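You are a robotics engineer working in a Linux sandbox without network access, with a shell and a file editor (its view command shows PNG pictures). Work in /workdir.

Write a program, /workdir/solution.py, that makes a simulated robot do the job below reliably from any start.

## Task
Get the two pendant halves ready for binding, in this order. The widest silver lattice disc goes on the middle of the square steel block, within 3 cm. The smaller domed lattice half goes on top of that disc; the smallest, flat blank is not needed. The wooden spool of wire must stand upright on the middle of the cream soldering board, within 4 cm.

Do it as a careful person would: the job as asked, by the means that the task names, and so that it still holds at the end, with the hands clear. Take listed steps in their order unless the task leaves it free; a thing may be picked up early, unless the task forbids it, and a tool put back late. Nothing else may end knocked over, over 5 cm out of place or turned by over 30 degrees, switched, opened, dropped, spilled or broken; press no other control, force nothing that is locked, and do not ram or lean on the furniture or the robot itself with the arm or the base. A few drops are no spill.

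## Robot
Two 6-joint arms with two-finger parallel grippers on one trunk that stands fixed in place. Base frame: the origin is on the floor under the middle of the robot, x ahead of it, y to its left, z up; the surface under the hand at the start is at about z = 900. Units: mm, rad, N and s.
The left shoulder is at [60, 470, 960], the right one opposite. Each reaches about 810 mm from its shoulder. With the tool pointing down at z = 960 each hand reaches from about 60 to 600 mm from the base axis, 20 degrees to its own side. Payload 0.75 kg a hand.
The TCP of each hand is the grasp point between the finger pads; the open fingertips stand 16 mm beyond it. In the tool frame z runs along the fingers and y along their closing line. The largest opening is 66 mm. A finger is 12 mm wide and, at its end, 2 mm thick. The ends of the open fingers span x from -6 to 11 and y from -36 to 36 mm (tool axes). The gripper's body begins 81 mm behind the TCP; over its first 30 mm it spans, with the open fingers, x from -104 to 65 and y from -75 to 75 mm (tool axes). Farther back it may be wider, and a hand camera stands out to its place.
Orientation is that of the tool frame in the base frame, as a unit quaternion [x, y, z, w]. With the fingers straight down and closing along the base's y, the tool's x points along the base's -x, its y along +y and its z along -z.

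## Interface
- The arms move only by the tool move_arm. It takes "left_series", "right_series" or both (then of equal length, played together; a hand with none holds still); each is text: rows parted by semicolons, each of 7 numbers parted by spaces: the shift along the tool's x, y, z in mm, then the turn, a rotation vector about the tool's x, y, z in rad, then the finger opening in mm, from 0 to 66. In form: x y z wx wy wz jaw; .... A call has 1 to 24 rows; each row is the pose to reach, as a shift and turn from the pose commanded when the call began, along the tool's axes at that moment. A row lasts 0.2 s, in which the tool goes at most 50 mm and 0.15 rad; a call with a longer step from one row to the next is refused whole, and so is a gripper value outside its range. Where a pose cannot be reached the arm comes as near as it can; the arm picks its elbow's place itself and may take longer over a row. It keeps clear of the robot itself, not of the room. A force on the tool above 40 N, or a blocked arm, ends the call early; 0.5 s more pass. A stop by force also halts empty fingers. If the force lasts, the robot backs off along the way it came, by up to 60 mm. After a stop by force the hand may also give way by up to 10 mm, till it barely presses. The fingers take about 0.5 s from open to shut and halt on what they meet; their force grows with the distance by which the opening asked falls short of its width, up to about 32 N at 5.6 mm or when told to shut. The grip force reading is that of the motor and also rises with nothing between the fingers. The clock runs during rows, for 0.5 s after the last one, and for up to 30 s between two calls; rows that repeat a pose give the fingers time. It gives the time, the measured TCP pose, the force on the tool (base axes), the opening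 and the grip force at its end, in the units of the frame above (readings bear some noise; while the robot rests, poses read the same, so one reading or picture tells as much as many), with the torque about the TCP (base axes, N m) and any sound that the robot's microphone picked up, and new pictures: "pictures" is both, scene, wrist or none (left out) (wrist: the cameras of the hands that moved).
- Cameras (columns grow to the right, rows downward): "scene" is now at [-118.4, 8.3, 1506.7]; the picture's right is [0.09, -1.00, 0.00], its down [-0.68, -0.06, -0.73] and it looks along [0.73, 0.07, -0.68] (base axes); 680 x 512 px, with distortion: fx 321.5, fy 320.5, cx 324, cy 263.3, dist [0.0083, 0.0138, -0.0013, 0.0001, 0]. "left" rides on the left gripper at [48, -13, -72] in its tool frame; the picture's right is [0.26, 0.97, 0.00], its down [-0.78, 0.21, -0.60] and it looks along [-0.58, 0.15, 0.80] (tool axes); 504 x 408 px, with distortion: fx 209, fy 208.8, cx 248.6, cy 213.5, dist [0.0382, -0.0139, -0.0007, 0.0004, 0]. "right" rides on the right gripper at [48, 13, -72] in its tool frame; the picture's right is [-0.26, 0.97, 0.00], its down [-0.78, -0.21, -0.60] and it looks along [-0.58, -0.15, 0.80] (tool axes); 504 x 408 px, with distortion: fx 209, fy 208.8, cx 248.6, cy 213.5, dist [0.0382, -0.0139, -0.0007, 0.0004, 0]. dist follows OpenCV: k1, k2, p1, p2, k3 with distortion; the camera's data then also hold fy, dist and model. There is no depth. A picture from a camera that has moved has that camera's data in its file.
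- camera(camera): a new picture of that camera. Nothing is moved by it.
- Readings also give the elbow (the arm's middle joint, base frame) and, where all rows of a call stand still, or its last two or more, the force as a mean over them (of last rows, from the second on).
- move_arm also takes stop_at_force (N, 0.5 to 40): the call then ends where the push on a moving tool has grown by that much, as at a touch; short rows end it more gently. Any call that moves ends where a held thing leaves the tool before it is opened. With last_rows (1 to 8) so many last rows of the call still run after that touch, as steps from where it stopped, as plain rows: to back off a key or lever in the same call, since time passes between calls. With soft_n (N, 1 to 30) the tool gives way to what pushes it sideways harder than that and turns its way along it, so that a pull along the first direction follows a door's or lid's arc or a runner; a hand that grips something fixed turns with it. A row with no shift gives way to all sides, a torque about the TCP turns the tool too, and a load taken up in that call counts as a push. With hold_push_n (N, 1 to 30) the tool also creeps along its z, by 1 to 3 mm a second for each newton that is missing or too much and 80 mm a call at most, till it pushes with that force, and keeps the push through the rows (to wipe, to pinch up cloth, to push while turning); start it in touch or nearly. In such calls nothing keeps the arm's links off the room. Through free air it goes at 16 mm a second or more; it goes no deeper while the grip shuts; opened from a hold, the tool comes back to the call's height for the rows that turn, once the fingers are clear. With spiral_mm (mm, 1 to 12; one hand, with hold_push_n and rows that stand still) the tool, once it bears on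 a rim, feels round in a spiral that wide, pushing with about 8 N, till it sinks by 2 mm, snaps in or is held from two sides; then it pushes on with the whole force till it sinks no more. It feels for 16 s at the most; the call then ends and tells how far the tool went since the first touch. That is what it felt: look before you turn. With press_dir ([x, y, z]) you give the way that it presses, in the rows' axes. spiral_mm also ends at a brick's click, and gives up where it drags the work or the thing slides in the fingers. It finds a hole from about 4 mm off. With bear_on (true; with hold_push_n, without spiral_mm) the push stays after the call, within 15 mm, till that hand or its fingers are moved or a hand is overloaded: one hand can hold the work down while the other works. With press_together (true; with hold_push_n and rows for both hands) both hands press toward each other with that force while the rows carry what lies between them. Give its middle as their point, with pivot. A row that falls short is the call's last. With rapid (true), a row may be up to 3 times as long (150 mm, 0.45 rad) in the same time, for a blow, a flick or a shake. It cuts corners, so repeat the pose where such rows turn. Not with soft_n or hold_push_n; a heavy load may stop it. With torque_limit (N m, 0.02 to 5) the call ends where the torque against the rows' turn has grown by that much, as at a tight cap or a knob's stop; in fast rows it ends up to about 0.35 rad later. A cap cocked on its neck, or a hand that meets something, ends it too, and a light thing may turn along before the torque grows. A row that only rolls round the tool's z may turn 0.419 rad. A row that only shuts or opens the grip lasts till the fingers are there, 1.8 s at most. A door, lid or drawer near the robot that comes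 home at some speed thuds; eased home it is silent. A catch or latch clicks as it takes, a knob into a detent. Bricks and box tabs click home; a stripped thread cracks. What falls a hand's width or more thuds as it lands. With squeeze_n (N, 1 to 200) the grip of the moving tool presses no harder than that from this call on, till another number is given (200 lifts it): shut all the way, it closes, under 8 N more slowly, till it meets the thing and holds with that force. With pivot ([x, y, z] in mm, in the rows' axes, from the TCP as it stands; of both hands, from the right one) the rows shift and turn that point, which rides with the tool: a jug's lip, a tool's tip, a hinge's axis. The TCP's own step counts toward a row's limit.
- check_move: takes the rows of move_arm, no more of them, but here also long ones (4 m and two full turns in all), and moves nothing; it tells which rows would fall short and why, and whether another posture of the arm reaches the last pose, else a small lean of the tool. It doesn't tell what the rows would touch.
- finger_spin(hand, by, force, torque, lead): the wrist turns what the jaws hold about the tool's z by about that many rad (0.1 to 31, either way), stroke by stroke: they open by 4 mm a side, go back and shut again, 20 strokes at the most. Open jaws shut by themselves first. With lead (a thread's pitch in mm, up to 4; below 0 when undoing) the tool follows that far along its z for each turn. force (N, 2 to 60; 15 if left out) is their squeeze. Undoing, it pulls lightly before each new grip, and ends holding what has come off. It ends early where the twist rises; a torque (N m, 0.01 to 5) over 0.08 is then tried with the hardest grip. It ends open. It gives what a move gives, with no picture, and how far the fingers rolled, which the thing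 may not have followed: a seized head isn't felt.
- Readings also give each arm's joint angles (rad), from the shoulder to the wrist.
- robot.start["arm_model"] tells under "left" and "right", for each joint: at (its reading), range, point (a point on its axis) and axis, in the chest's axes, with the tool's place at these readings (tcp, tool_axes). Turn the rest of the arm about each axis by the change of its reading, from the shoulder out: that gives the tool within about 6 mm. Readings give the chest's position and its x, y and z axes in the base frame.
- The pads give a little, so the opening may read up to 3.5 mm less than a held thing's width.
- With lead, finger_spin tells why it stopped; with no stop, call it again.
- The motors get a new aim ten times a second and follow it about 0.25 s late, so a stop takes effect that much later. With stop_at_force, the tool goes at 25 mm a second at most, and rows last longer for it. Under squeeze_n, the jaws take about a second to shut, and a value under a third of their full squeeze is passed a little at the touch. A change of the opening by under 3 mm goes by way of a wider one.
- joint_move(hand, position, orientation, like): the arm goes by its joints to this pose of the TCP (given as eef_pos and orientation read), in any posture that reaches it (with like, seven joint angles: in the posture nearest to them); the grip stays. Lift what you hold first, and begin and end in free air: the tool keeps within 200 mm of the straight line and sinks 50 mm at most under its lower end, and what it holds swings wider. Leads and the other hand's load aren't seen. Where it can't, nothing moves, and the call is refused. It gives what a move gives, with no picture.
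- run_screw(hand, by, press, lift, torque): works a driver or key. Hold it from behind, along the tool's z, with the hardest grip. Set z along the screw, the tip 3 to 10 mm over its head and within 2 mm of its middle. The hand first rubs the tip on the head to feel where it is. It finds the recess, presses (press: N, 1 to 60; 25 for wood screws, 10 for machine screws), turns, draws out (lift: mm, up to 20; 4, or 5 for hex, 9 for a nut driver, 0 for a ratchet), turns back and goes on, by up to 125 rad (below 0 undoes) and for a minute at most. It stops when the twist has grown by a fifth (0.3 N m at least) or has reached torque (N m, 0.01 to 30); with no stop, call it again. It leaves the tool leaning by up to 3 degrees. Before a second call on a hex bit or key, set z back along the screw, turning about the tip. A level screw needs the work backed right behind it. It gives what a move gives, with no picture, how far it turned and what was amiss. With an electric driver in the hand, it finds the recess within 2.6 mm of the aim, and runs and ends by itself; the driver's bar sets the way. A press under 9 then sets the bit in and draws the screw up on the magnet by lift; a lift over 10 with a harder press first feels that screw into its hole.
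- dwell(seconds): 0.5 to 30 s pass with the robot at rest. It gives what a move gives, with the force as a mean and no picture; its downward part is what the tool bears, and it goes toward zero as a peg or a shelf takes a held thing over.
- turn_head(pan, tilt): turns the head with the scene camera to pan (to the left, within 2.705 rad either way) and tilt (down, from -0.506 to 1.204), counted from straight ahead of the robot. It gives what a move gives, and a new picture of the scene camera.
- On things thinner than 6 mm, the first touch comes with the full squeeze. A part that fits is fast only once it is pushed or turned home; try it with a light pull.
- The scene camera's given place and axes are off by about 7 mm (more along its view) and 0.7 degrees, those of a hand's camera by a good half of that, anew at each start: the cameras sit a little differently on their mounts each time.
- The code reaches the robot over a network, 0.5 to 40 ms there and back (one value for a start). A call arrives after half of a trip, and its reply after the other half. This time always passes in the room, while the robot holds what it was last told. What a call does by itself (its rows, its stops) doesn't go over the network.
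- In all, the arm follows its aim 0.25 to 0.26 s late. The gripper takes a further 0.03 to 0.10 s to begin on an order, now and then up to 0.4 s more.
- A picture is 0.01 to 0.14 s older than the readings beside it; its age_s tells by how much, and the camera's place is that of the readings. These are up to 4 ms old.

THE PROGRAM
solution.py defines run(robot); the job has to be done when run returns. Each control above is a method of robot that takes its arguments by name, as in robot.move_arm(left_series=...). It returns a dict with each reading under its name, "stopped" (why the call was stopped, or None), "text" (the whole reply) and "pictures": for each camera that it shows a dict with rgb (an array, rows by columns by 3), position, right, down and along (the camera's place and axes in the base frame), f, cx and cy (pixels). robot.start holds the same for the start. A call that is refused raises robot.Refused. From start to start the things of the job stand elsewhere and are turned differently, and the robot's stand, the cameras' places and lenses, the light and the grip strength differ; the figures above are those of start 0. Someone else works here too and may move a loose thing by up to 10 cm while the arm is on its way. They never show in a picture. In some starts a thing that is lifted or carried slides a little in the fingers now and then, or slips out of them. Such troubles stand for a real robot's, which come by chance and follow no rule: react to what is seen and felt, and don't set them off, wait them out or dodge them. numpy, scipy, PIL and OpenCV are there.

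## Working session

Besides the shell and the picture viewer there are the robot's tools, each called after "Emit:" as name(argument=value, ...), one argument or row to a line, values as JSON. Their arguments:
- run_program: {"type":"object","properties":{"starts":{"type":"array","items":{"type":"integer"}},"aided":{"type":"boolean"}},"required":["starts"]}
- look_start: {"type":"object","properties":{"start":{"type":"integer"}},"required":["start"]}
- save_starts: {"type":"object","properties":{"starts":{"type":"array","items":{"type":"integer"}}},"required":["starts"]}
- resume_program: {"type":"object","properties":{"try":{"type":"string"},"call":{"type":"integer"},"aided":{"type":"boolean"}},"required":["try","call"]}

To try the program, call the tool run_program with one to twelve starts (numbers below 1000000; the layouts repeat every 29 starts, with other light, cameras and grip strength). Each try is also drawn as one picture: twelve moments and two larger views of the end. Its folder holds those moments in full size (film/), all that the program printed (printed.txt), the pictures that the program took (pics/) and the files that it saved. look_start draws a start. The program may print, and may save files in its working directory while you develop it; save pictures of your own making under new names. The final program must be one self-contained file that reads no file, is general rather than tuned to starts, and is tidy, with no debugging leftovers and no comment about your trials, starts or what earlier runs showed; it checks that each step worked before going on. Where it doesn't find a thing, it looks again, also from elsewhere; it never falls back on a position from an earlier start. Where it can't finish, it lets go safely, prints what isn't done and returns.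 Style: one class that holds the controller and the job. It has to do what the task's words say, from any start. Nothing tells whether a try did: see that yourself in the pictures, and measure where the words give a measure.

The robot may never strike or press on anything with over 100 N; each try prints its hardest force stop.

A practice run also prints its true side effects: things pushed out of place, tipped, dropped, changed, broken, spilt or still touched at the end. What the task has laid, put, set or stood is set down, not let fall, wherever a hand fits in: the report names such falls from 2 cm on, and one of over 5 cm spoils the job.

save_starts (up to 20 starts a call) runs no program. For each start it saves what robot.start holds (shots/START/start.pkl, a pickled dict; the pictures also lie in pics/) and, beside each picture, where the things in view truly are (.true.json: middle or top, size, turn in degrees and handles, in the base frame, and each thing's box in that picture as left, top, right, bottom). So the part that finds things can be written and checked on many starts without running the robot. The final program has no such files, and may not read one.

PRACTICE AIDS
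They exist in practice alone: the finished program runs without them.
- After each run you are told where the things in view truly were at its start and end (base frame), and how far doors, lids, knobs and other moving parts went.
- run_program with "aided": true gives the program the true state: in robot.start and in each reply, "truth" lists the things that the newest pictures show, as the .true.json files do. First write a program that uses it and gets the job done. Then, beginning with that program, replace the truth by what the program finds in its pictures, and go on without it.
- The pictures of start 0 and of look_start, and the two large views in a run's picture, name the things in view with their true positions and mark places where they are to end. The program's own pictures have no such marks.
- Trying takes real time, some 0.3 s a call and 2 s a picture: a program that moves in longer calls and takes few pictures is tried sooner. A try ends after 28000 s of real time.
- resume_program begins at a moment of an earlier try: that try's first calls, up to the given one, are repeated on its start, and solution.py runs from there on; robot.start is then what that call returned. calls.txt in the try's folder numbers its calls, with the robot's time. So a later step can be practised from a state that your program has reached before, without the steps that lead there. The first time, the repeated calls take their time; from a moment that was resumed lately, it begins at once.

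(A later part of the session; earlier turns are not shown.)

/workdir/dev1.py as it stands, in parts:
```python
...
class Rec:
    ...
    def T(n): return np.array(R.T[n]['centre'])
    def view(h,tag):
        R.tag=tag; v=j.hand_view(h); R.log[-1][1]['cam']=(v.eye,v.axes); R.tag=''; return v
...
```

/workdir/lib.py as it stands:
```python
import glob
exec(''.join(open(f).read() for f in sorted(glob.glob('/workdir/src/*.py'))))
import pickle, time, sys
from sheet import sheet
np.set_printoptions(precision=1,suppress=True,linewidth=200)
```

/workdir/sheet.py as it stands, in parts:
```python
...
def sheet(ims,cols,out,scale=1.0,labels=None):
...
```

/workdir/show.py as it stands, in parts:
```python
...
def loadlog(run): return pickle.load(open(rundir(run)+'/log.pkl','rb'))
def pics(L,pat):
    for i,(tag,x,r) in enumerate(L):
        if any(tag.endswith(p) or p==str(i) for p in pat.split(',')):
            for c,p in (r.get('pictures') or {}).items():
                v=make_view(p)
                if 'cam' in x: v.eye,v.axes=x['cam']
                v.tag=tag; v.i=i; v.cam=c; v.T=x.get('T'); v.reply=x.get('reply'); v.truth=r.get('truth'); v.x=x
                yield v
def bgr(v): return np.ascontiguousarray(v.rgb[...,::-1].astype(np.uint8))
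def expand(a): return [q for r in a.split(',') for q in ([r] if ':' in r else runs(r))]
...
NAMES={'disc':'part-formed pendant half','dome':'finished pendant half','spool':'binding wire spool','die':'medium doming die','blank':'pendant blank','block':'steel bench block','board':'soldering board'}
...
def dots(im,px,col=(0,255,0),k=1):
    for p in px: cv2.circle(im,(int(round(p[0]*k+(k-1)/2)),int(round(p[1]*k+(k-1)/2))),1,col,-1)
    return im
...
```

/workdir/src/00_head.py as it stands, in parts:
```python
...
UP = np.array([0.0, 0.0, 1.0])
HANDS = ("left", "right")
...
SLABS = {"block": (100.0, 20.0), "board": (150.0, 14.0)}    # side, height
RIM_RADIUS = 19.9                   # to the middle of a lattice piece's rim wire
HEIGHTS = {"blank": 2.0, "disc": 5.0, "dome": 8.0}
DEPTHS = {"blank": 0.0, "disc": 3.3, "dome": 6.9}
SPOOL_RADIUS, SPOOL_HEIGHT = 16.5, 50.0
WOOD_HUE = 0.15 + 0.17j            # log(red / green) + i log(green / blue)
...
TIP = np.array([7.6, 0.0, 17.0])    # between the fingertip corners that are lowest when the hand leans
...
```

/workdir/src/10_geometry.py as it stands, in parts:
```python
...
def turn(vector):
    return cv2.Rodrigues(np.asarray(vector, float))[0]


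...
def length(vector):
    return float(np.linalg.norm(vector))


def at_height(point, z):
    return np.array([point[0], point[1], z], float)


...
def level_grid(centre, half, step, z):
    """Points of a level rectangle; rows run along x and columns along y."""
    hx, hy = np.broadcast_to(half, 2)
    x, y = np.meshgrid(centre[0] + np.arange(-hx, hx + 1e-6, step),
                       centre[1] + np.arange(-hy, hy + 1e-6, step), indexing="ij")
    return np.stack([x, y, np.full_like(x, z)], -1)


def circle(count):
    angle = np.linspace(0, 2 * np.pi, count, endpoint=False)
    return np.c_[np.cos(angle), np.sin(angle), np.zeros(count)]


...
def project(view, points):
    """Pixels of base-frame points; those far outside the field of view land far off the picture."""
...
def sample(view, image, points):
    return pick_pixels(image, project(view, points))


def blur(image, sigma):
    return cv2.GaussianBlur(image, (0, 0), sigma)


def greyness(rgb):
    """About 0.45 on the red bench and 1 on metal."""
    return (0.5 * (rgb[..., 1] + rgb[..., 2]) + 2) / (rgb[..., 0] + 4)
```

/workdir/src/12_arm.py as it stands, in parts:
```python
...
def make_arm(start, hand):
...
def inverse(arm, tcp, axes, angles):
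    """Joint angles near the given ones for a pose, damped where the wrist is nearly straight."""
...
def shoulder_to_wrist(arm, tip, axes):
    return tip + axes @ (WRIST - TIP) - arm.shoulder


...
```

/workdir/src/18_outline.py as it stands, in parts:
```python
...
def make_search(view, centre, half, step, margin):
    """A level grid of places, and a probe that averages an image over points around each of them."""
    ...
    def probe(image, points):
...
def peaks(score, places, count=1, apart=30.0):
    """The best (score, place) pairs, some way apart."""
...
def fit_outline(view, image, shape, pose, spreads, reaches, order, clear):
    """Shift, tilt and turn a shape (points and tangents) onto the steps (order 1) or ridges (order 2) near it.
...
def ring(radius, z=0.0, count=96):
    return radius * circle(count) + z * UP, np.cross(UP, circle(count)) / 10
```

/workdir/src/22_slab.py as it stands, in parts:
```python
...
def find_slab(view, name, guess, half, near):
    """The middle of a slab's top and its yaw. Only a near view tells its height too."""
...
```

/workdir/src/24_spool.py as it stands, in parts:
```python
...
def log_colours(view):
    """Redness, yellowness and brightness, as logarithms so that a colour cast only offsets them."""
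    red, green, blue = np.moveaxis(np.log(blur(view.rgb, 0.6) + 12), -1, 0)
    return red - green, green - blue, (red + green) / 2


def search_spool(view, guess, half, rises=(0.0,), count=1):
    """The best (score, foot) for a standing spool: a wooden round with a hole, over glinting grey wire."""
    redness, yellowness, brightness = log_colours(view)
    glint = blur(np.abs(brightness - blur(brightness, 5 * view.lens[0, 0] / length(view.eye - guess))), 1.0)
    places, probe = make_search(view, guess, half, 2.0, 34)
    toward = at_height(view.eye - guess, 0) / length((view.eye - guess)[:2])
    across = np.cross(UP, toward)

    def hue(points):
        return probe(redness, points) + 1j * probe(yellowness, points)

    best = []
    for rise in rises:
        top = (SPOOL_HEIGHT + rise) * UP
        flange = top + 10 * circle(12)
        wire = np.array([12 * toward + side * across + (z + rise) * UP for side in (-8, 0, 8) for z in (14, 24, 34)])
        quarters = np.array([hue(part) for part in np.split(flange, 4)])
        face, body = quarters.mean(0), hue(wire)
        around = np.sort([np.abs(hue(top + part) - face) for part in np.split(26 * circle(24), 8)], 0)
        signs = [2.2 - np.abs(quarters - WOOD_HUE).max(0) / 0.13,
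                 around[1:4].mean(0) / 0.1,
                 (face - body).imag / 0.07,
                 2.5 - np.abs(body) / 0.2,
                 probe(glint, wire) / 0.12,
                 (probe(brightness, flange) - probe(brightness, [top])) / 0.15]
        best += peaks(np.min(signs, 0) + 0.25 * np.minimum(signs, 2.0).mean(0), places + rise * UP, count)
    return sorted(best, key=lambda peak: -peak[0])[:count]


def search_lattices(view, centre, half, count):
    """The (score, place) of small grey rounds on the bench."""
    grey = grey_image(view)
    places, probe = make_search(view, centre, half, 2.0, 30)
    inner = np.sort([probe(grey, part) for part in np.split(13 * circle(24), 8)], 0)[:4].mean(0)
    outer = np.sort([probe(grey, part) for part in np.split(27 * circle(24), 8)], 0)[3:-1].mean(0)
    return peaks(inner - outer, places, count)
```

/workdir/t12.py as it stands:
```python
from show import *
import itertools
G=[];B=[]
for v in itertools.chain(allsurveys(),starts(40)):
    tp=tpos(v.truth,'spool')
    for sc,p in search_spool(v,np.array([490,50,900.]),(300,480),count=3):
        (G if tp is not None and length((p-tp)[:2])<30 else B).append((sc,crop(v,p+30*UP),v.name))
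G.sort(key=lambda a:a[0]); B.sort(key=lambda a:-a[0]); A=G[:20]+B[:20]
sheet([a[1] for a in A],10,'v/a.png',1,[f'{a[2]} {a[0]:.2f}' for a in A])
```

View /workdir/v/a.png

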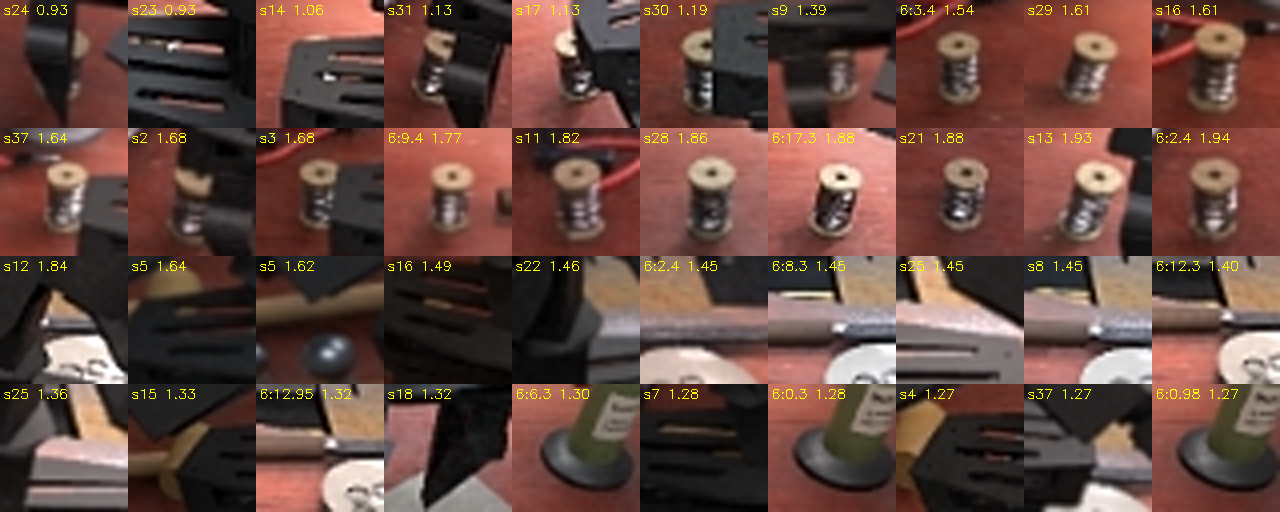

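```bash
cd /workdir && python3 - <<'EOF'
p='/workdir/src/24_spool.py'; s=open(p).read()
s=s.replace('''        signs = [2.2''','''        beside = np.minimum(*(probe(glint, wire + side * 34 * across) for side in (-1, 1)))
        signs = [2.2''').replace("probe(glint, wire) / 0.12,","(probe(glint, wire) - beside) / 0.09,")
a=s.index('def search_lattices')
s=s[:a]+'''def find_spool(view, guess, half):
    """The foot of a standing spool, from the outlines of its flanges in a near view from above."""
    score, foot = search_spool(view, guess, half, (-16, -8, 0, 8, 16))[0]
    redness, yellowness, _ = log_colours(view)
    face = [sample(view, image, (foot + ring(10, SPOOL_HEIGHT)[0])[None]).mean() for image in (redness, yellowness)]
    wood = -np.minimum(np.hypot(redness - face[0], 2 * np.minimum(yellowness - face[1], 0)), 0.4)
    top, bottom = ring(SPOOL_RADIUS, SPOOL_HEIGHT, 64), ring(SPOOL_RADIUS, 0, 64)
    near = bottom[0] @ (view.eye - foot) > 0
    top[0][near] -= FLANGE * UP
    shape = [np.vstack([upper, lower[near]]) for upper, lower in zip(top, bottom)]
    spool = fit_outline(view, wood, shape, [*foot, 0, 0, 0], [20, 20, 20, 0.02, 0.02, 1e-3], (8, 6, 4, 3), 1, 0.02)
    spool.score = score
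    return spool


'''+s[a:]
open(p,'w').write(s)
p='/workdir/src/00_head.py'; s=open(p).read()
s=s.replace("SPOOL_RADIUS, SPOOL_HEIGHT = 16.5, 50.0","SPOOL_RADIUS, SPOOL_HEIGHT, FLANGE = 16.5, 50.0, 4.0")
open(p,'w').write(s)
EOF
cat >> t12.py <<'EOF'
print([round(a[0],2) for a in G[:20]]); print([(a[2],round(a[0],2)) for a in B[:12]])
EOF
python3 t12.py
cat > t13.py <<'EOF'
from show import *
ims=[];lab=[]
for r in ['5:1','6:7','6:12','6:0','6:4']:
    for v in pics(loadlog(r),'spool far,spool mid,spool after,spool after2'):
        tp=at_height(v.T[NAMES['spool']]['centre'],v.T[NAMES['spool']]['foot_top_z'][0]); t=time.time()
        s=find_spool(v,tp+[20,-20,0],50)
        print(r,v.tag[13:],s.centre-tp,np.degrees(s.tilt),round(s.score,2),round(s.seen,2),round(time.time()-t,2),(v.eye-tp).round())
        im=dots(cv2.resize(bgr(v),None,fx=2,fy=2,interpolation=cv2.INTER_CUBIC),np.clip(s.pixels,-99,999),k=2)
        u,w=np.clip(project(v,s.centre+25*UP)*2,110,700).astype(int); ims.append(im[w-110:w+110,u-90:u+90]); lab.append(f'{r} {v.tag[13:]}')
sheet(ims,8,'v/a.png',1,lab)
EOF
python3 t13.py
```

```text
Traceback (most recent call last):
  File "/workdir/t12.py", line 6, in <module>
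    for sc,p in search_spool(v,np.array([490,50,900.]),(300,480),count=3):
                ~~~~~~~~~~~~^^^^^^^^^^^^^^^^^^^^^^^^^^^^^^^^^^^^^^^^^^^^^
  File "<string>", line 485, in search_spool
  File "<string>", line 485, in <genexpr>
  File "<string>", line 273, in probe
ValueError: operands could not be broadcast together with shapes (301,481) (301,479) (301,481) 
Traceback (most recent call last):
  File "/workdir/t13.py", line 6, in <module>
    s=find_spool(v,tp+[20,-20,0],50)
  File "<string>", line 498, in find_spool
  File "<string>", line 485, in search_spool
  File "<string>", line 485, in <genexpr>
  File "<string>", line 273, in probe
ValueError: operands could not be broadcast together with shapes (51,51) (51,49) (51,51) 
```

View /workdir/v/a.png

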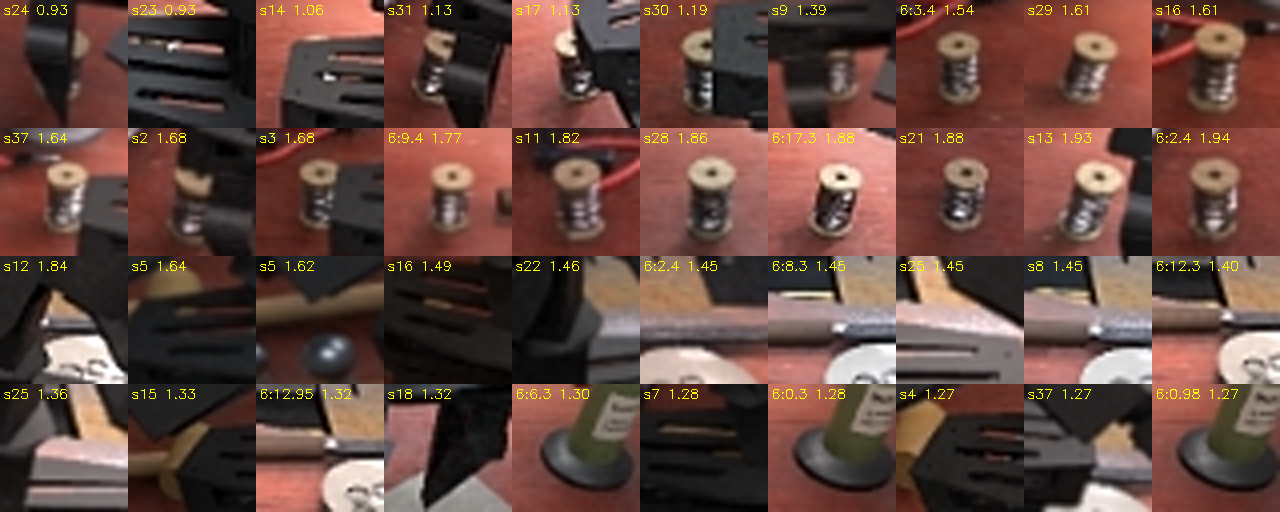

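```bash
cd /workdir && sed -i 's/make_search(view, guess, half, 2.0, 34)/make_search(view, guess, half, 2.0, 46)/' src/24_spool.py && python3 t12.py && python3 t13.py
```

```text
[0.88, 0.93, 0.94, 1.0, 1.14, 1.14, 1.19, 1.39, 1.62, 1.72, 1.76, 1.85, 1.88, 1.9, 1.91, 1.91, 1.92, 2.01, 2.01, 2.02]
[('s12', 1.7), ('s5', 1.47), ('s5', 1.46), ('6:2.4', 1.39), ('s7', 1.27), ('s26', 1.27), ('s16', 1.26), ('6:6.3', 1.22), ('6:5.3', 1.2), ('s31', 1.18), ('6:22.4', 1.17), ('s15', 1.16)]
5:1 far [ -0.4 -10.6   9.4] [-2.3 -1.1] 2.5 0.64 0.1 [-117.   81.  167.]
5:1 mid [-1.4 -8.5  8.1] [-3.1 -1.4] 2.48 0.76 0.09 [-97.  64. 121.]
5:1 after [ -4.5 -10.    7.3] [-3.2 -0.6] 2.49 0.81 0.08 [-78.  89. 112.]
5:1 after2 [ -4.8 -13.1   9.3] [-3.8 -0.9] 2.24 0.96 0.08 [-91. 110. 170.]
6:7 far [-2.3 -6.1  4.3] [-0.4 -1.1] 2.34 0.72 0.09 [-165.   53.  117.]
6:7 mid [-3.8 -5.3  4.5] [-1.1 -1.1] 1.89 0.73 0.09 [-133.   39.   82.]
6:7 after [-2.9 -9.   1.6] [ 0.7 -0.4] 1.87 0.46 0.09 [-109.   81.   72.]
6:7 after2 [-6.7 -6.6  6. ] [-1.7 -0.5] 2.6 0.86 0.08 [-131.  105.  120.]
6:12 far [-1.  -6.  -4.5] [-1.1 -1.3] 1.78 0.89 0.11 [-120.  -88.  168.]
6:12 mid [ 0.  -3.4 -4.1] [-1.5 -0.9] 1.76 0.79 0.13 [-101.  -69.  123.]
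6:12 after [ 0.1 -1.1 -3.4] [-0.9 -0.5] 1.78 0.86 0.13 [-112.  -59.  117.]
6:12 after2 [-0.8 -5.2 -3.3] [-0.9 -1. ] 1.79 0.92 0.11 [-132.  -72.  175.]
6:0 far [-0.  -2.3 -1.1] [-0.  -2.3] 2.08 0.74 0.12 [-148.   80.  109.]
6:0 mid [-1.1 -2.4  0.4] [ 0.9 -2.9] 1.8 0.76 0.11 [-118.   62.   74.]
6:0 after [-17.  -10.6  -5.1] [-3.8  1.7] 1.68 0.21 0.13 [-126.  -51.   65.]
6:0 after2 [-0.9 -3.7  5.9] [ 1.5 -1.6] 2.3 0.83 0.13 [-161.  -59.  113.]
6:4 far [-3.9  3.2  7.2] [ 0.7 -2.3] 2.26 0.77 0.12 [-119.  -76.  166.]
6:4 mid [-0.1  6.2  8.9] [-1.8  1.5] 2.22 0.88 0.13 [-96. -53. 123.]
```

View /workdir/v/a.png

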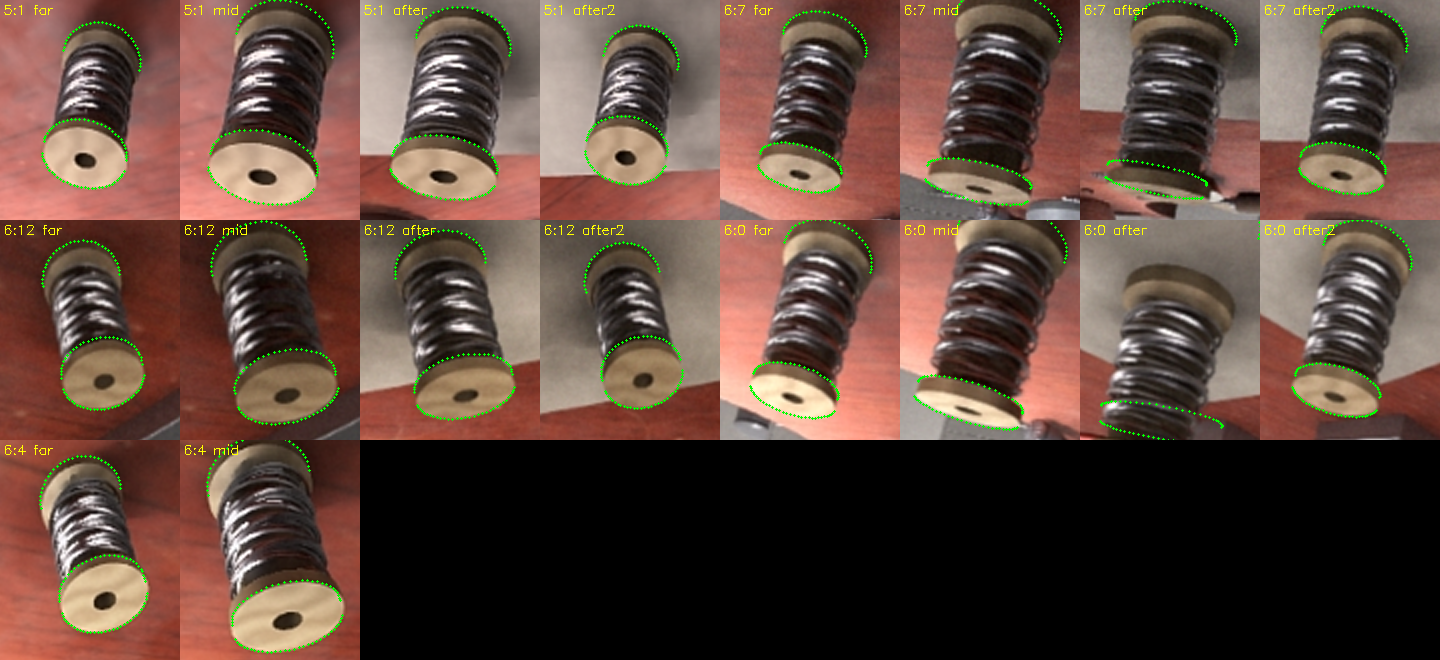

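```bash
cd /workdir && cat > t14.py <<'EOF'
from show import *
ims=[];lab=[]
for r in ['5:1','6:7','6:12','6:0','6:4']:
    for v in pics(loadlog(r),'before,disc over,spool over,after2'):
        if v.cam=='scene': continue
        n='board' if 'spool' in v.tag else 'block'
        tp=at_height(v.T[NAMES[n]]['centre'],900+SLABS[n][1]); t=time.time()
        s=find_slab(v,n,tp+[20,-20,0],80,True)
        print(r,v.tag[7:],s.centre-tp,np.degrees(s.tilt),round(float(s.score),2),round(s.seen,2))
        ims.append(dots(bgr(v),np.clip(s.pixels,-99,999))[:260]); lab.append(f'{r} {v.tag[7:]}')
sheet(ims[:24],4,'v/a.png',0.75,lab)
EOF
python3 t14.py
```

```text
5:1 disc before [-0.8 -5.5  7.7] [-2.4 -1. ] 0.48 0.79
5:1 disc over [-1.  -8.3  4.8] [-2.5 -1.3] 0.45 0.67
5:1 disc after2 [ 0.2 -9.1  6.8] [-2.4 -1. ] 0.58 0.97
5:1 dome before [-0.3 -5.6  8.2] [-2.5 -1. ] 0.48 0.8
5:1 dome after2 [ 0.4 -9.4  7.1] [-2.5 -1.1] 0.58 0.95
5:1 spool over [ 11.4 -23.5   7.5] [-0.8 -1.6] 0.25 0.43
5:1 spool before [-3.  -9.1  8.2] [-2.7 -0. ] 0.3 0.68
5:1 spool after2 [ -4.1 -13.6   8.4] [-2.9  0. ] 0.34 0.62
6:7 disc before [-0.6 -2.7  3.2] [-1.1 -1.4] 0.47 0.75
6:7 disc over [-0.8 -3.   2.1] [-0.8 -1.2] 0.48 0.78
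6:7 disc after2 [-0.3 -3.1  3.1] [-0.9 -1.3] 0.64 1.0
6:7 dome before [-0.7 -2.7  3.5] [-0.6 -1.4] 0.46 0.76
6:7 dome after2 [-0.5 -3.1  3.2] [-0.8 -1.1] 0.63 1.0
6:7 spool over [-6.2 -5.9  3.8] [-1.3  0.1] 0.25 0.53
6:7 spool before [-6.1 -5.7  3.7] [-1.1  0.4] 0.28 0.85
6:7 spool after2 [-8.2 -5.9  5.7] [-1.1 -0. ] 0.27 0.57
6:12 disc before [ 0.9  0.7 -2.3] [-1.9  1.3] 0.4 0.77
6:12 disc over [-0.5 -1.3 -1.6] [-1.8  1.5] 0.57 0.76
6:12 disc after2 [-2.9  0.4 -0.8] [-1.9  1.3] 0.65 1.0
6:12 dome before [ 0.4  2.1 -1.9] [-1.5  1.1] 0.58 0.98
6:12 dome after2 [-2.8  0.  -0.5] [-1.7  1.3] 0.62 0.98
6:12 spool over [-0.6 -2.1 -5.1] [-1.6  0.7] 0.28 0.51
6:12 spool before [-0.3 -0.8 -6.5] [-1.9  0.7] 0.37 0.73
6:12 spool after2 [-1.8 -5.6 -4.8] [-1.5  0. ] 0.36 0.56
6:0 disc before [ 1.  -2.1  1.5] [ 1.  -1.3] 0.4 0.65
6:0 disc over [ 1.8 -0.6  0.9] [ 0.8 -1. ] 0.51 0.77
6:0 disc after2 [-0.3  0.4  2. ] [ 0.9 -1.2] 0.63 1.0
6:0 dome before [ 0.5 -1.8  1.7] [ 0.5 -1.1] 0.47 0.76
6:0 dome after2 [0.1 0.7 2.3] [ 0.8 -1. ] 0.63 0.99
6:0 spool over [23.3 12.6 -3.1] [ 1.  -1.3] 0.22 0.38
6:0 spool before [-1.  -4.9  3.3] [ 1.4 -0.6] 0.34 0.72
6:0 spool after2 [ 1.7 -1.3  3.8] [ 1. -1.] 0.32 0.46
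6:4 disc before [ 0.8  5.5 -0.8] [-3.3  1.6] 0.42 0.73
6:4 disc over [-0.7  1.4 -0.7] [-3.3  1.5] 0.55 0.85
6:4 disc after2 [-1.8 -0.5 -0.2] [-3.1  1.4] 0.59 0.99
6:4 dome before [1.3 4.7 0.3] [-3.2  1.6] 0.47 0.83
6:4 dome after2 [-2.  -1.   0.8] [-2.8  1.5] 0.59 0.95
```

View /workdir/v/a.png

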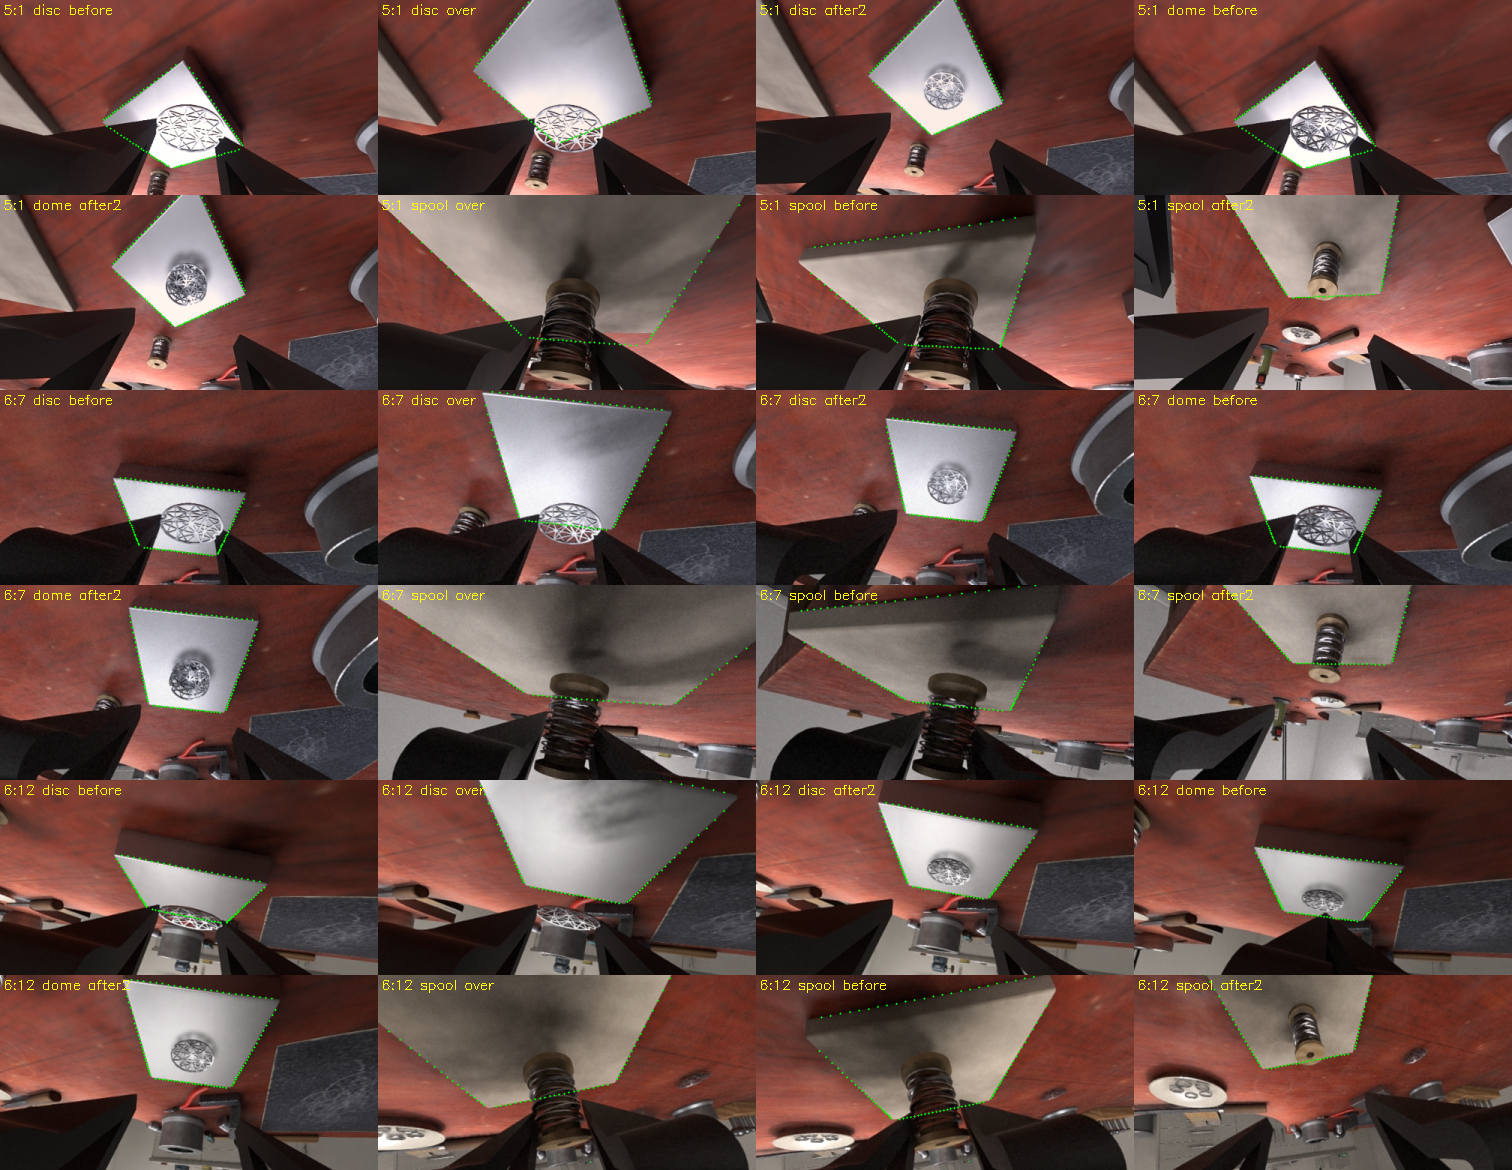

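```bash
cd /workdir && cp src/20_rim.py old_rim.py && cat > src/20_rim.py <<'EOF'


# ---------------------------------------------------------- lattice pieces

def wire_images(view, guess, half):
    """Two images in which silver wire stands out from what it lies on: one to search in and one to fit to."""
    ground = float(np.percentile(greyness(sample(view, view.rgb, level_grid(guess, max(half, 25), 3, guess[2]))), 30))
    if ground < 0.75:
        return (np.minimum(greyness(blur(view.rgb, 0.6)), 1.0),
                0.5 * (view.rgb[..., 1] + view.rgb[..., 2]) - ground * view.rgb[..., 0])
    grey = blur(view.rgb.mean(-1), 0.5)
    contrast = np.abs(grey - cv2.medianBlur(grey.astype(np.uint8), 11))
    return np.minimum(contrast / 25, 1.0), np.minimum(contrast, 40)


def find_rim(view, guess, half, tilt=(0.0, 0.0), tilt_spread=0.1, rise=14.0):
    """Centre and tilt of the lattice rim that shows best near the guess, and the share of it that is seen."""
    coarse, fine = wire_images(view, guess, half)
    places, probe = make_search(view, guess, half, 1.0, 28)
    rim = circle(48) @ turn([*tilt, 0]).T
    best = []
    for z in np.arange(-rise, rise + 1, 2.0):
        on, outside, inside = (probe(coarse, (RIM_RADIUS + offset) * rim + z * UP) for offset in (0, 3, -3))
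        best += peaks(on - 0.85 * outside - 0.15 * inside, places + z * UP)
    centre = max(best, key=lambda peak: peak[0])[1]
    return fit_outline(view, fine, ring(RIM_RADIUS), [*centre, *tilt, 0],
                       [50, 50, 50, tilt_spread, tilt_spread, 1e-3], (4, 3, 2, 2), 2, 2.0)


def bowl_depth(steep, slant):
    """Depth of a lattice below its rim at which two views of it agree best, and how well they do."""
    flat = level_grid([0, 0], 20, 0.4, 0)
    share = (flat ** 2).sum(-1) / RIM_RADIUS ** 2
    tilt = turn([*slant.tilt, 0])
    depths = np.arange(-10, 10.1, 0.25)
    agreement = []
    for depth in depths:
        surface = (flat - UP * (depth * (1 - share))[..., None]) @ tilt.T
        patterns = []
        for rim in (steep, slant):
            patch = sample(rim.view, rim.image, rim.centre + surface)
            detail = blur(patch, 1.2) - blur(patch, 6)
            patterns.append((detail / np.sqrt(blur(detail ** 2, 10) + 1))[share < 0.6])
        agreement.append(np.corrcoef(*patterns)[0, 1])
    best = int(np.argmax(np.nan_to_num(agreement)))
    return depths[best], agreement[best]
EOF
cat > t15.py <<'EOF'
from show import *
ims=[];lab=[]
def add(v,s,l):
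    im=dots(cv2.resize(bgr(v),None,fx=2,fy=2,interpolation=cv2.INTER_CUBIC),np.clip(s.pixels[::2],-99,999),k=2)
    u,w=np.clip(project(v,s.centre)*2,100,700).astype(int); ims.append(im[w-100:w+100,u-100:u+100]); lab.append(l)
for r in ['5:1','6:7','6:12','6:0','6:4','6:9','6:17','6:5']:
    o=[]
    for v in pics(loadlog(r),'steep,slant,disc near,dome near'):
        k=v.tag[7:11]; tp=at_height(v.T[NAMES[k]]['centre'],900+HEIGHTS[k])
        if 'steep' in v.tag: s=st=find_rim(v,tp+[15,-15,0],45)
        elif 'slant' in v.tag: s=find_rim(v,st.centre,15,st.tilt); o+=[tuple(round(float(a),2) for a in bowl_depth(st,s))]
        else: s=find_rim(v,s.centre,10,s.tilt,0.01,6)
        o+=[round(s.seen,2)]
    print(r,*o)
    for v in pics(loadlog(r),'disc after,disc after2,dome over,dome after,dome after2'):
        if v.cam=='scene' or r in('6:17',): continue
        b=find_slab(v,'block',at_height(v.T[NAMES['block']]['centre'],920),40,True)
        s=find_rim(v,b.centre+5*UP,28,b.tilt,0.01,4)
        print('  ',v.tag[7:],(s.centre-b.centre)@turn([*b.tilt,0]),round(s.seen,2),[ (np.array(v.T[NAMES[k]]['centre'])-v.T[NAMES['block']]['centre'])[:2].tolist() for k in('disc','dome')])
        add(v,s,f'{r} {v.tag[7:]}')
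sheet(ims,5,'v/a.png',1,lab)
EOF
python3 t15.py
```

```text
5:1 0.92 (3.25, 0.96) 0.93 0.95 0.92 (6.75, 0.95) 0.94 0.94
   disc after [2.2 6.6 4.4] 0.77 [[3.0, 7.0], [-169.0, -21.0]]
   disc after2 [2.7 6.  3. ] 0.84 [[3.0, 7.0], [-169.0, -21.0]]
   dome over [2.4 6.5 4. ] 0.61 [[3.0, 7.0], [2.0, 7.0]]
   dome after [ 3.   5.9 11.4] 0.54 [[3.0, 6.0], [4.0, 6.0]]
   dome after2 [-0.3  7.3 14.3] 0.49 [[3.0, 6.0], [4.0, 6.0]]
6:7 0.94 (3.25, 0.95) 0.93 0.95 0.89 (6.75, 0.93) 0.93 0.92
   disc after [1.5 1.1 4.9] 0.68 [[2.0, 1.0], [-231.0, 14.0]]
   disc after2 [2.8 0.5 3.1] 0.77 [[2.0, 1.0], [-231.0, 14.0]]
   dome over [2.  0.9 4.2] 0.57 [[2.0, 1.0], [2.0, 1.0]]
   dome after [ 4.7 -0.8 10. ] 0.61 [[3.0, 1.0], [4.0, 0.0]]
   dome after2 [ 6.6 -1.6  7.7] 0.55 [[3.0, 1.0], [4.0, 0.0]]
6:12 0.91 (3.25, 0.95) 0.94 0.91 0.93 (-10.0, 0.04) 0.0 0.0
   disc after [ 1.6 -2.1  4.6] 0.69 [[2.0, -3.0], [-221.0, -104.0]]
   disc after2 [ 2.  -2.3  4.3] 0.75 [[2.0, -3.0], [-221.0, -104.0]]
   dome over [ 1.  -1.9  5.3] 0.77 [[2.0, -3.0], [-170.0, -45.0]]
   dome after [ 1.1 -2.2  5.3] 0.73 [[2.0, -3.0], [-170.0, -45.0]]
   dome after2 [ 1.6 -2.3  4.8] 0.86 [[2.0, -3.0], [-170.0, -45.0]]
6:0 0.93 (7.0, 0.13) 0.03 0.03 0.92 (6.75, 0.9) 0.93 0.92
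   disc after [-27.3  14.9   6.2] 0.05 [[-60.0, 81.0], [-277.0, 62.0]]
   disc after2 [-27.3  14.4   4.5] 0.07 [[-60.0, 81.0], [-277.0, 62.0]]
   dome over [28.2 -4.8  8.2] 0.36 [[-60.0, 81.0], [-3.0, -2.0]]
   dome after [-0.8 -3.5  8.8] 0.66 [[-60.0, 81.0], [0.0, -3.0]]
   dome after2 [ 0.1 -3.7  7.6] 0.71 [[-60.0, 81.0], [0.0, -3.0]]
6:4 0.93 (-8.5, 0.11) 0.09 0.11 0.92 (7.25, 0.93) 0.94 0.92
   disc after [26.2  6.4  7.6] 0.12 [[-74.0, 72.0], [-231.0, -135.0]]
   disc after2 [20.  28.8 -3.9] 0.08 [[-74.0, 72.0], [-231.0, -135.0]]
   dome over [ 26.2 -27.8   8. ] 0.26 [[-74.0, 72.0], [0.0, -1.0]]
   dome after [ 0.3 -2.7  8.8] 0.67 [[-74.0, 72.0], [1.0, -3.0]]
   dome after2 [ 1.6 -3.5  6.8] 0.73 [[-74.0, 72.0], [1.0, -3.0]]
6:9 0.91 (3.25, 0.96) 0.93 0.94
6:17 0.94 (3.5, 0.94) 0.94 0.94
6:5 0.94 (10.0, 0.06) 0.12 0.07
```

View /workdir/v/a.png

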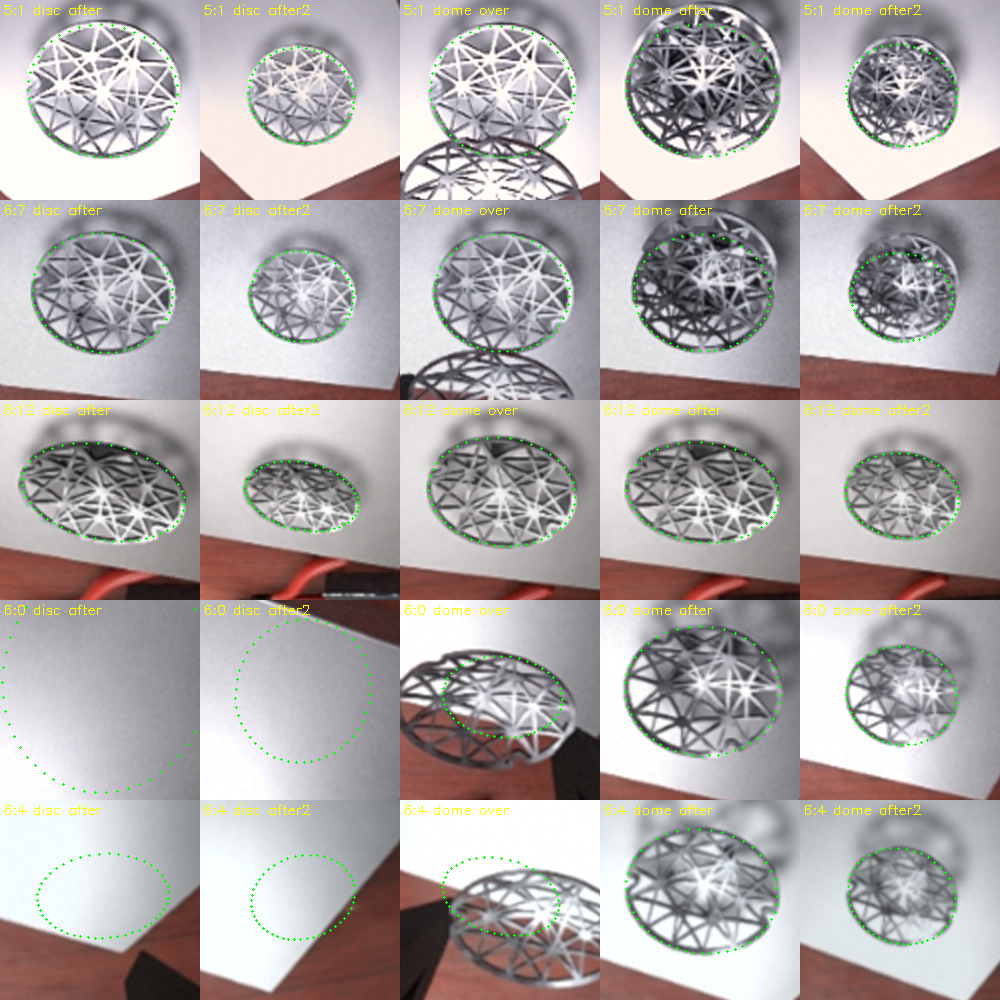

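```bash
cd /workdir && cat > t16.py <<'EOF'
from show import *
rows=[]
for r in expand(sys.argv[1]):
    L=loadlog(r); arms={h:make_arm(L[0][2],h) for h in HANDS}
    prev=L[0][2]
    for i in range(1,len(L)-1):
        tag,x,rep=L[i]
        if not tag.startswith('move_arm'): continue
        h='left' if 'left_series' in x['kw'] else 'right'; arm=arms[h]
        P=lambda rep:(np.array(rep[h+'_eef_pos']),Rotation.from_quat(rep[h+'_orientation']).as_matrix())
        q=inverse(arm,*P(rep),np.array(rep[h+'_joint angles'])[arm.live]); q0=inverse(arm,*P(prev),np.array(prev[h+'_joint angles'])[arm.live]); d=P(rep)[0]-P(prev)[0]; prev=rep
        if rep['stopped'] or 'out of reach' in rep['text']: continue
        qc=inverse(arm,*L[i+1][1]['cmd'][h],q)
        tip=P(rep)[0]+P(rep)[1]@TIP; w=shoulder_to_wrist(arm,tip,P(rep)[1])
        if length(d[:2])<12 and abs(d[2])>14: rows.append([np.sign(d[2]),length(w[:2]),length(w),length((tip-arm.shoulder)[:2]),rep[h+'_finger_gap'],*((qc-q)*1000)[[1,2,4]],*((q-q0)*1000)[[1,2,4]],L[i+1][1]['cmd'][h][0][2]-P(rep)[0][2],int(r.split(':')[1])])
rows=np.array(sorted(rows)); np.set_printoptions(precision=0); print('dir wristR span tipR gap | lead1 lead2 lead4 | dq1 dq2 dq4 | dz start'); print(rows.round().astype(int))
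EOF
python3 t16.py 5,6
```

```text
dir wristR span tipR gap | lead1 lead2 lead4 | dq1 dq2 dq4 | dz start
[[   -1   202   258   291    58    16     4    -5    25    69   -99    -6     1]
 [   -1   207   277   295    66    -8     8   -13  -151   296  -490     1     1]
 [   -1   213   264   302    58    14     5    -3    40    61  -105    -6     9]
 [   -1   215   281   303    66   -15     7    -8  -158   321  -510     2     9]
 [   -1   234   283   322    58    13     3    -5    32    62   -98    -5     0]
 [   -1   236   299   323    66   -18    10   -10  -158   321  -504     3     0]
 [   -1   257   314   346    66   -12     2     1  -152   338  -534     3     5]
 [   -1   261   295   354    57    47     9   -14    97    73  -167   -19     5]
 [   -1   321   368   408    66   -20    11   -10  -154   382  -572     5     4]
 [   -1   339   367   428    58    11     7    -5    13    50   -66    -7     0]
 [   -1   341   360   486    58    13     8    -7    38    34   -87    -7    12]
 [   -1   342   368   484    66   -20    12   -14  -286   758 -1028     8    12]
 [   -1   343   379   431    58    11     3    -3    19    52   -85    -6     7]
 [   -1   345   379   433    58     6    10    -7    15    52   -80    -5     0]
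 [   -1   346   391   432    66   -25    10   -11  -153   357  -554     8     7]
 [   -1   349   391   434    66   -28    14   -14  -144   380  -574     8     0]
 [   -1   356   388   489    66   -22    10   -12  -297   726 -1012     8    17]
 [   -1   362   385   492    58    11     7    -3    53    11   -47    -8    17]
 [   -1   366   401   454    58     8     6    -7    15    60   -84    -5     1]
 [   -1   374   406   461    58    15     4    -7    22    55   -81    -7     4]
 [   -1   377   418   462    66   -21    10   -12  -177   426  -586     7     4]
 [   -1   377   404   465    58    10     9    -8    33    11   -43    -7     4]
 [   -1   415   444   501    58     6    15   -18    10    46   -66    -7     7]
 [   -1   418   454   502    66   -30    13   -14  -163   459  -619    12     7]
 [   -1   442   475   528    40     9     7   -11    17    56   -77    -6     4]
 [   -1   442   474   529     0     7    12   -13    26    30   -54    -7     4]
 [   -1   456   477   604    66   -29    12   -19  -334   859 -1068    15    12]
 [   -1   463   498   549    40     6    13   -17    16    40   -56    -7     1]
 [   -1   463   495   549    39     5    14   -16    34    49   -74    -7     1]
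 [   -1   508   536   595     0     1    13   -11    12    54   -68    -5     0]
 [   -1   509   538   595    40     0    18   -18    16    47   -62    -5     0]
 [   -1   531   554   664    66     7     4    -8    46    23   -63    -5     1]
 [   -1   532   554   667    66    12    -7     7    42    36   -78    -6    12]
 [   -1   533   556   666    66    10     6   -12    49    15   -53    -7     4]
 [   -1   533   543   703    66     8   -13    -7    61   -20   -35     1     7]
 [   -1   539   565   624    40    -1    11   -11    13    80   -90    -3     7]
 [   -1   539   547   723    66    -1     0   -16    73   -45   -33     4     0]
 [   -1   540   568   625    40     2     7   -10     9    75   -78    -3     7]
 [   -1   561   576   710    40    -2    19   -15     4    72   -88    -5    12]
 [   -1   580   597   712     0   -31    27   -19     0    95   -73    12    12]
 [    1   202   275   291    39   -11   -12     8   -84  -107   206     7     1]
 [    1   235   297   322    40   -16   -11     4   -79   -87   170     9     0]
 [    1   343   388   430    40   -20   -18    13   -57   -71   136    14     7]
 [    1   344   371   487    39   -23    -5    -2   -73   -65   109    14    12]
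 [    1   365   396   491    39   -23   -11     4   -67   -68   157    15    17]
 [    1   367   410   452    40   -21   -11     3   -52   -75   140    13     1]
 [    1   376   416   462    40   -19   -17    10   -54   -67   130    14     4]
 [    1   416   454   501    40   -28    -4    -4   -43   -82   143    16     7]
 [    1   446   473   576     0   -26   -13     3   -31   -50   100    20    12]
 [    1   446   488   530    56   -32    -4    -1   -23   -98   135    18     4]
 [    1   465   506   549    56   -31    -5    -3   -23   -85   128    19     1]
 [    1   466   508   550    56   -29   -10     1   -15  -113   146    20     1]
 [    1   513   548   596    56   -39    -3    -1    -1  -113   134    24     0]
 [    1   539   574   626    56    -8   -25    17    -5  -110   124    14     7]
 [    1   542   579   628    56   -12   -10     4    -6  -120   126    11     7]
 [    1   558   582   689    31   -26    -2    -6    -9  -115   130    19     1]
 [    1   559   584   691    32   -26    -3    -4    -4  -117   128    20     4]
 [    1   562   585   691    32   -39     6   -12     5  -119   131    26    12]
 [    1   563   582   710    56   -25   -13     6     1  -120   152    22    12]
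 [    1   567   578   734    30   -48    -2    -6   -11   -67    87    36     7]
 [    1   575   584   755    31   -57     7    -7    -4   -78   107    40     0]
 [    1   577   601   705    56   -52    14    -7     1  -107   126    32    12]]
```

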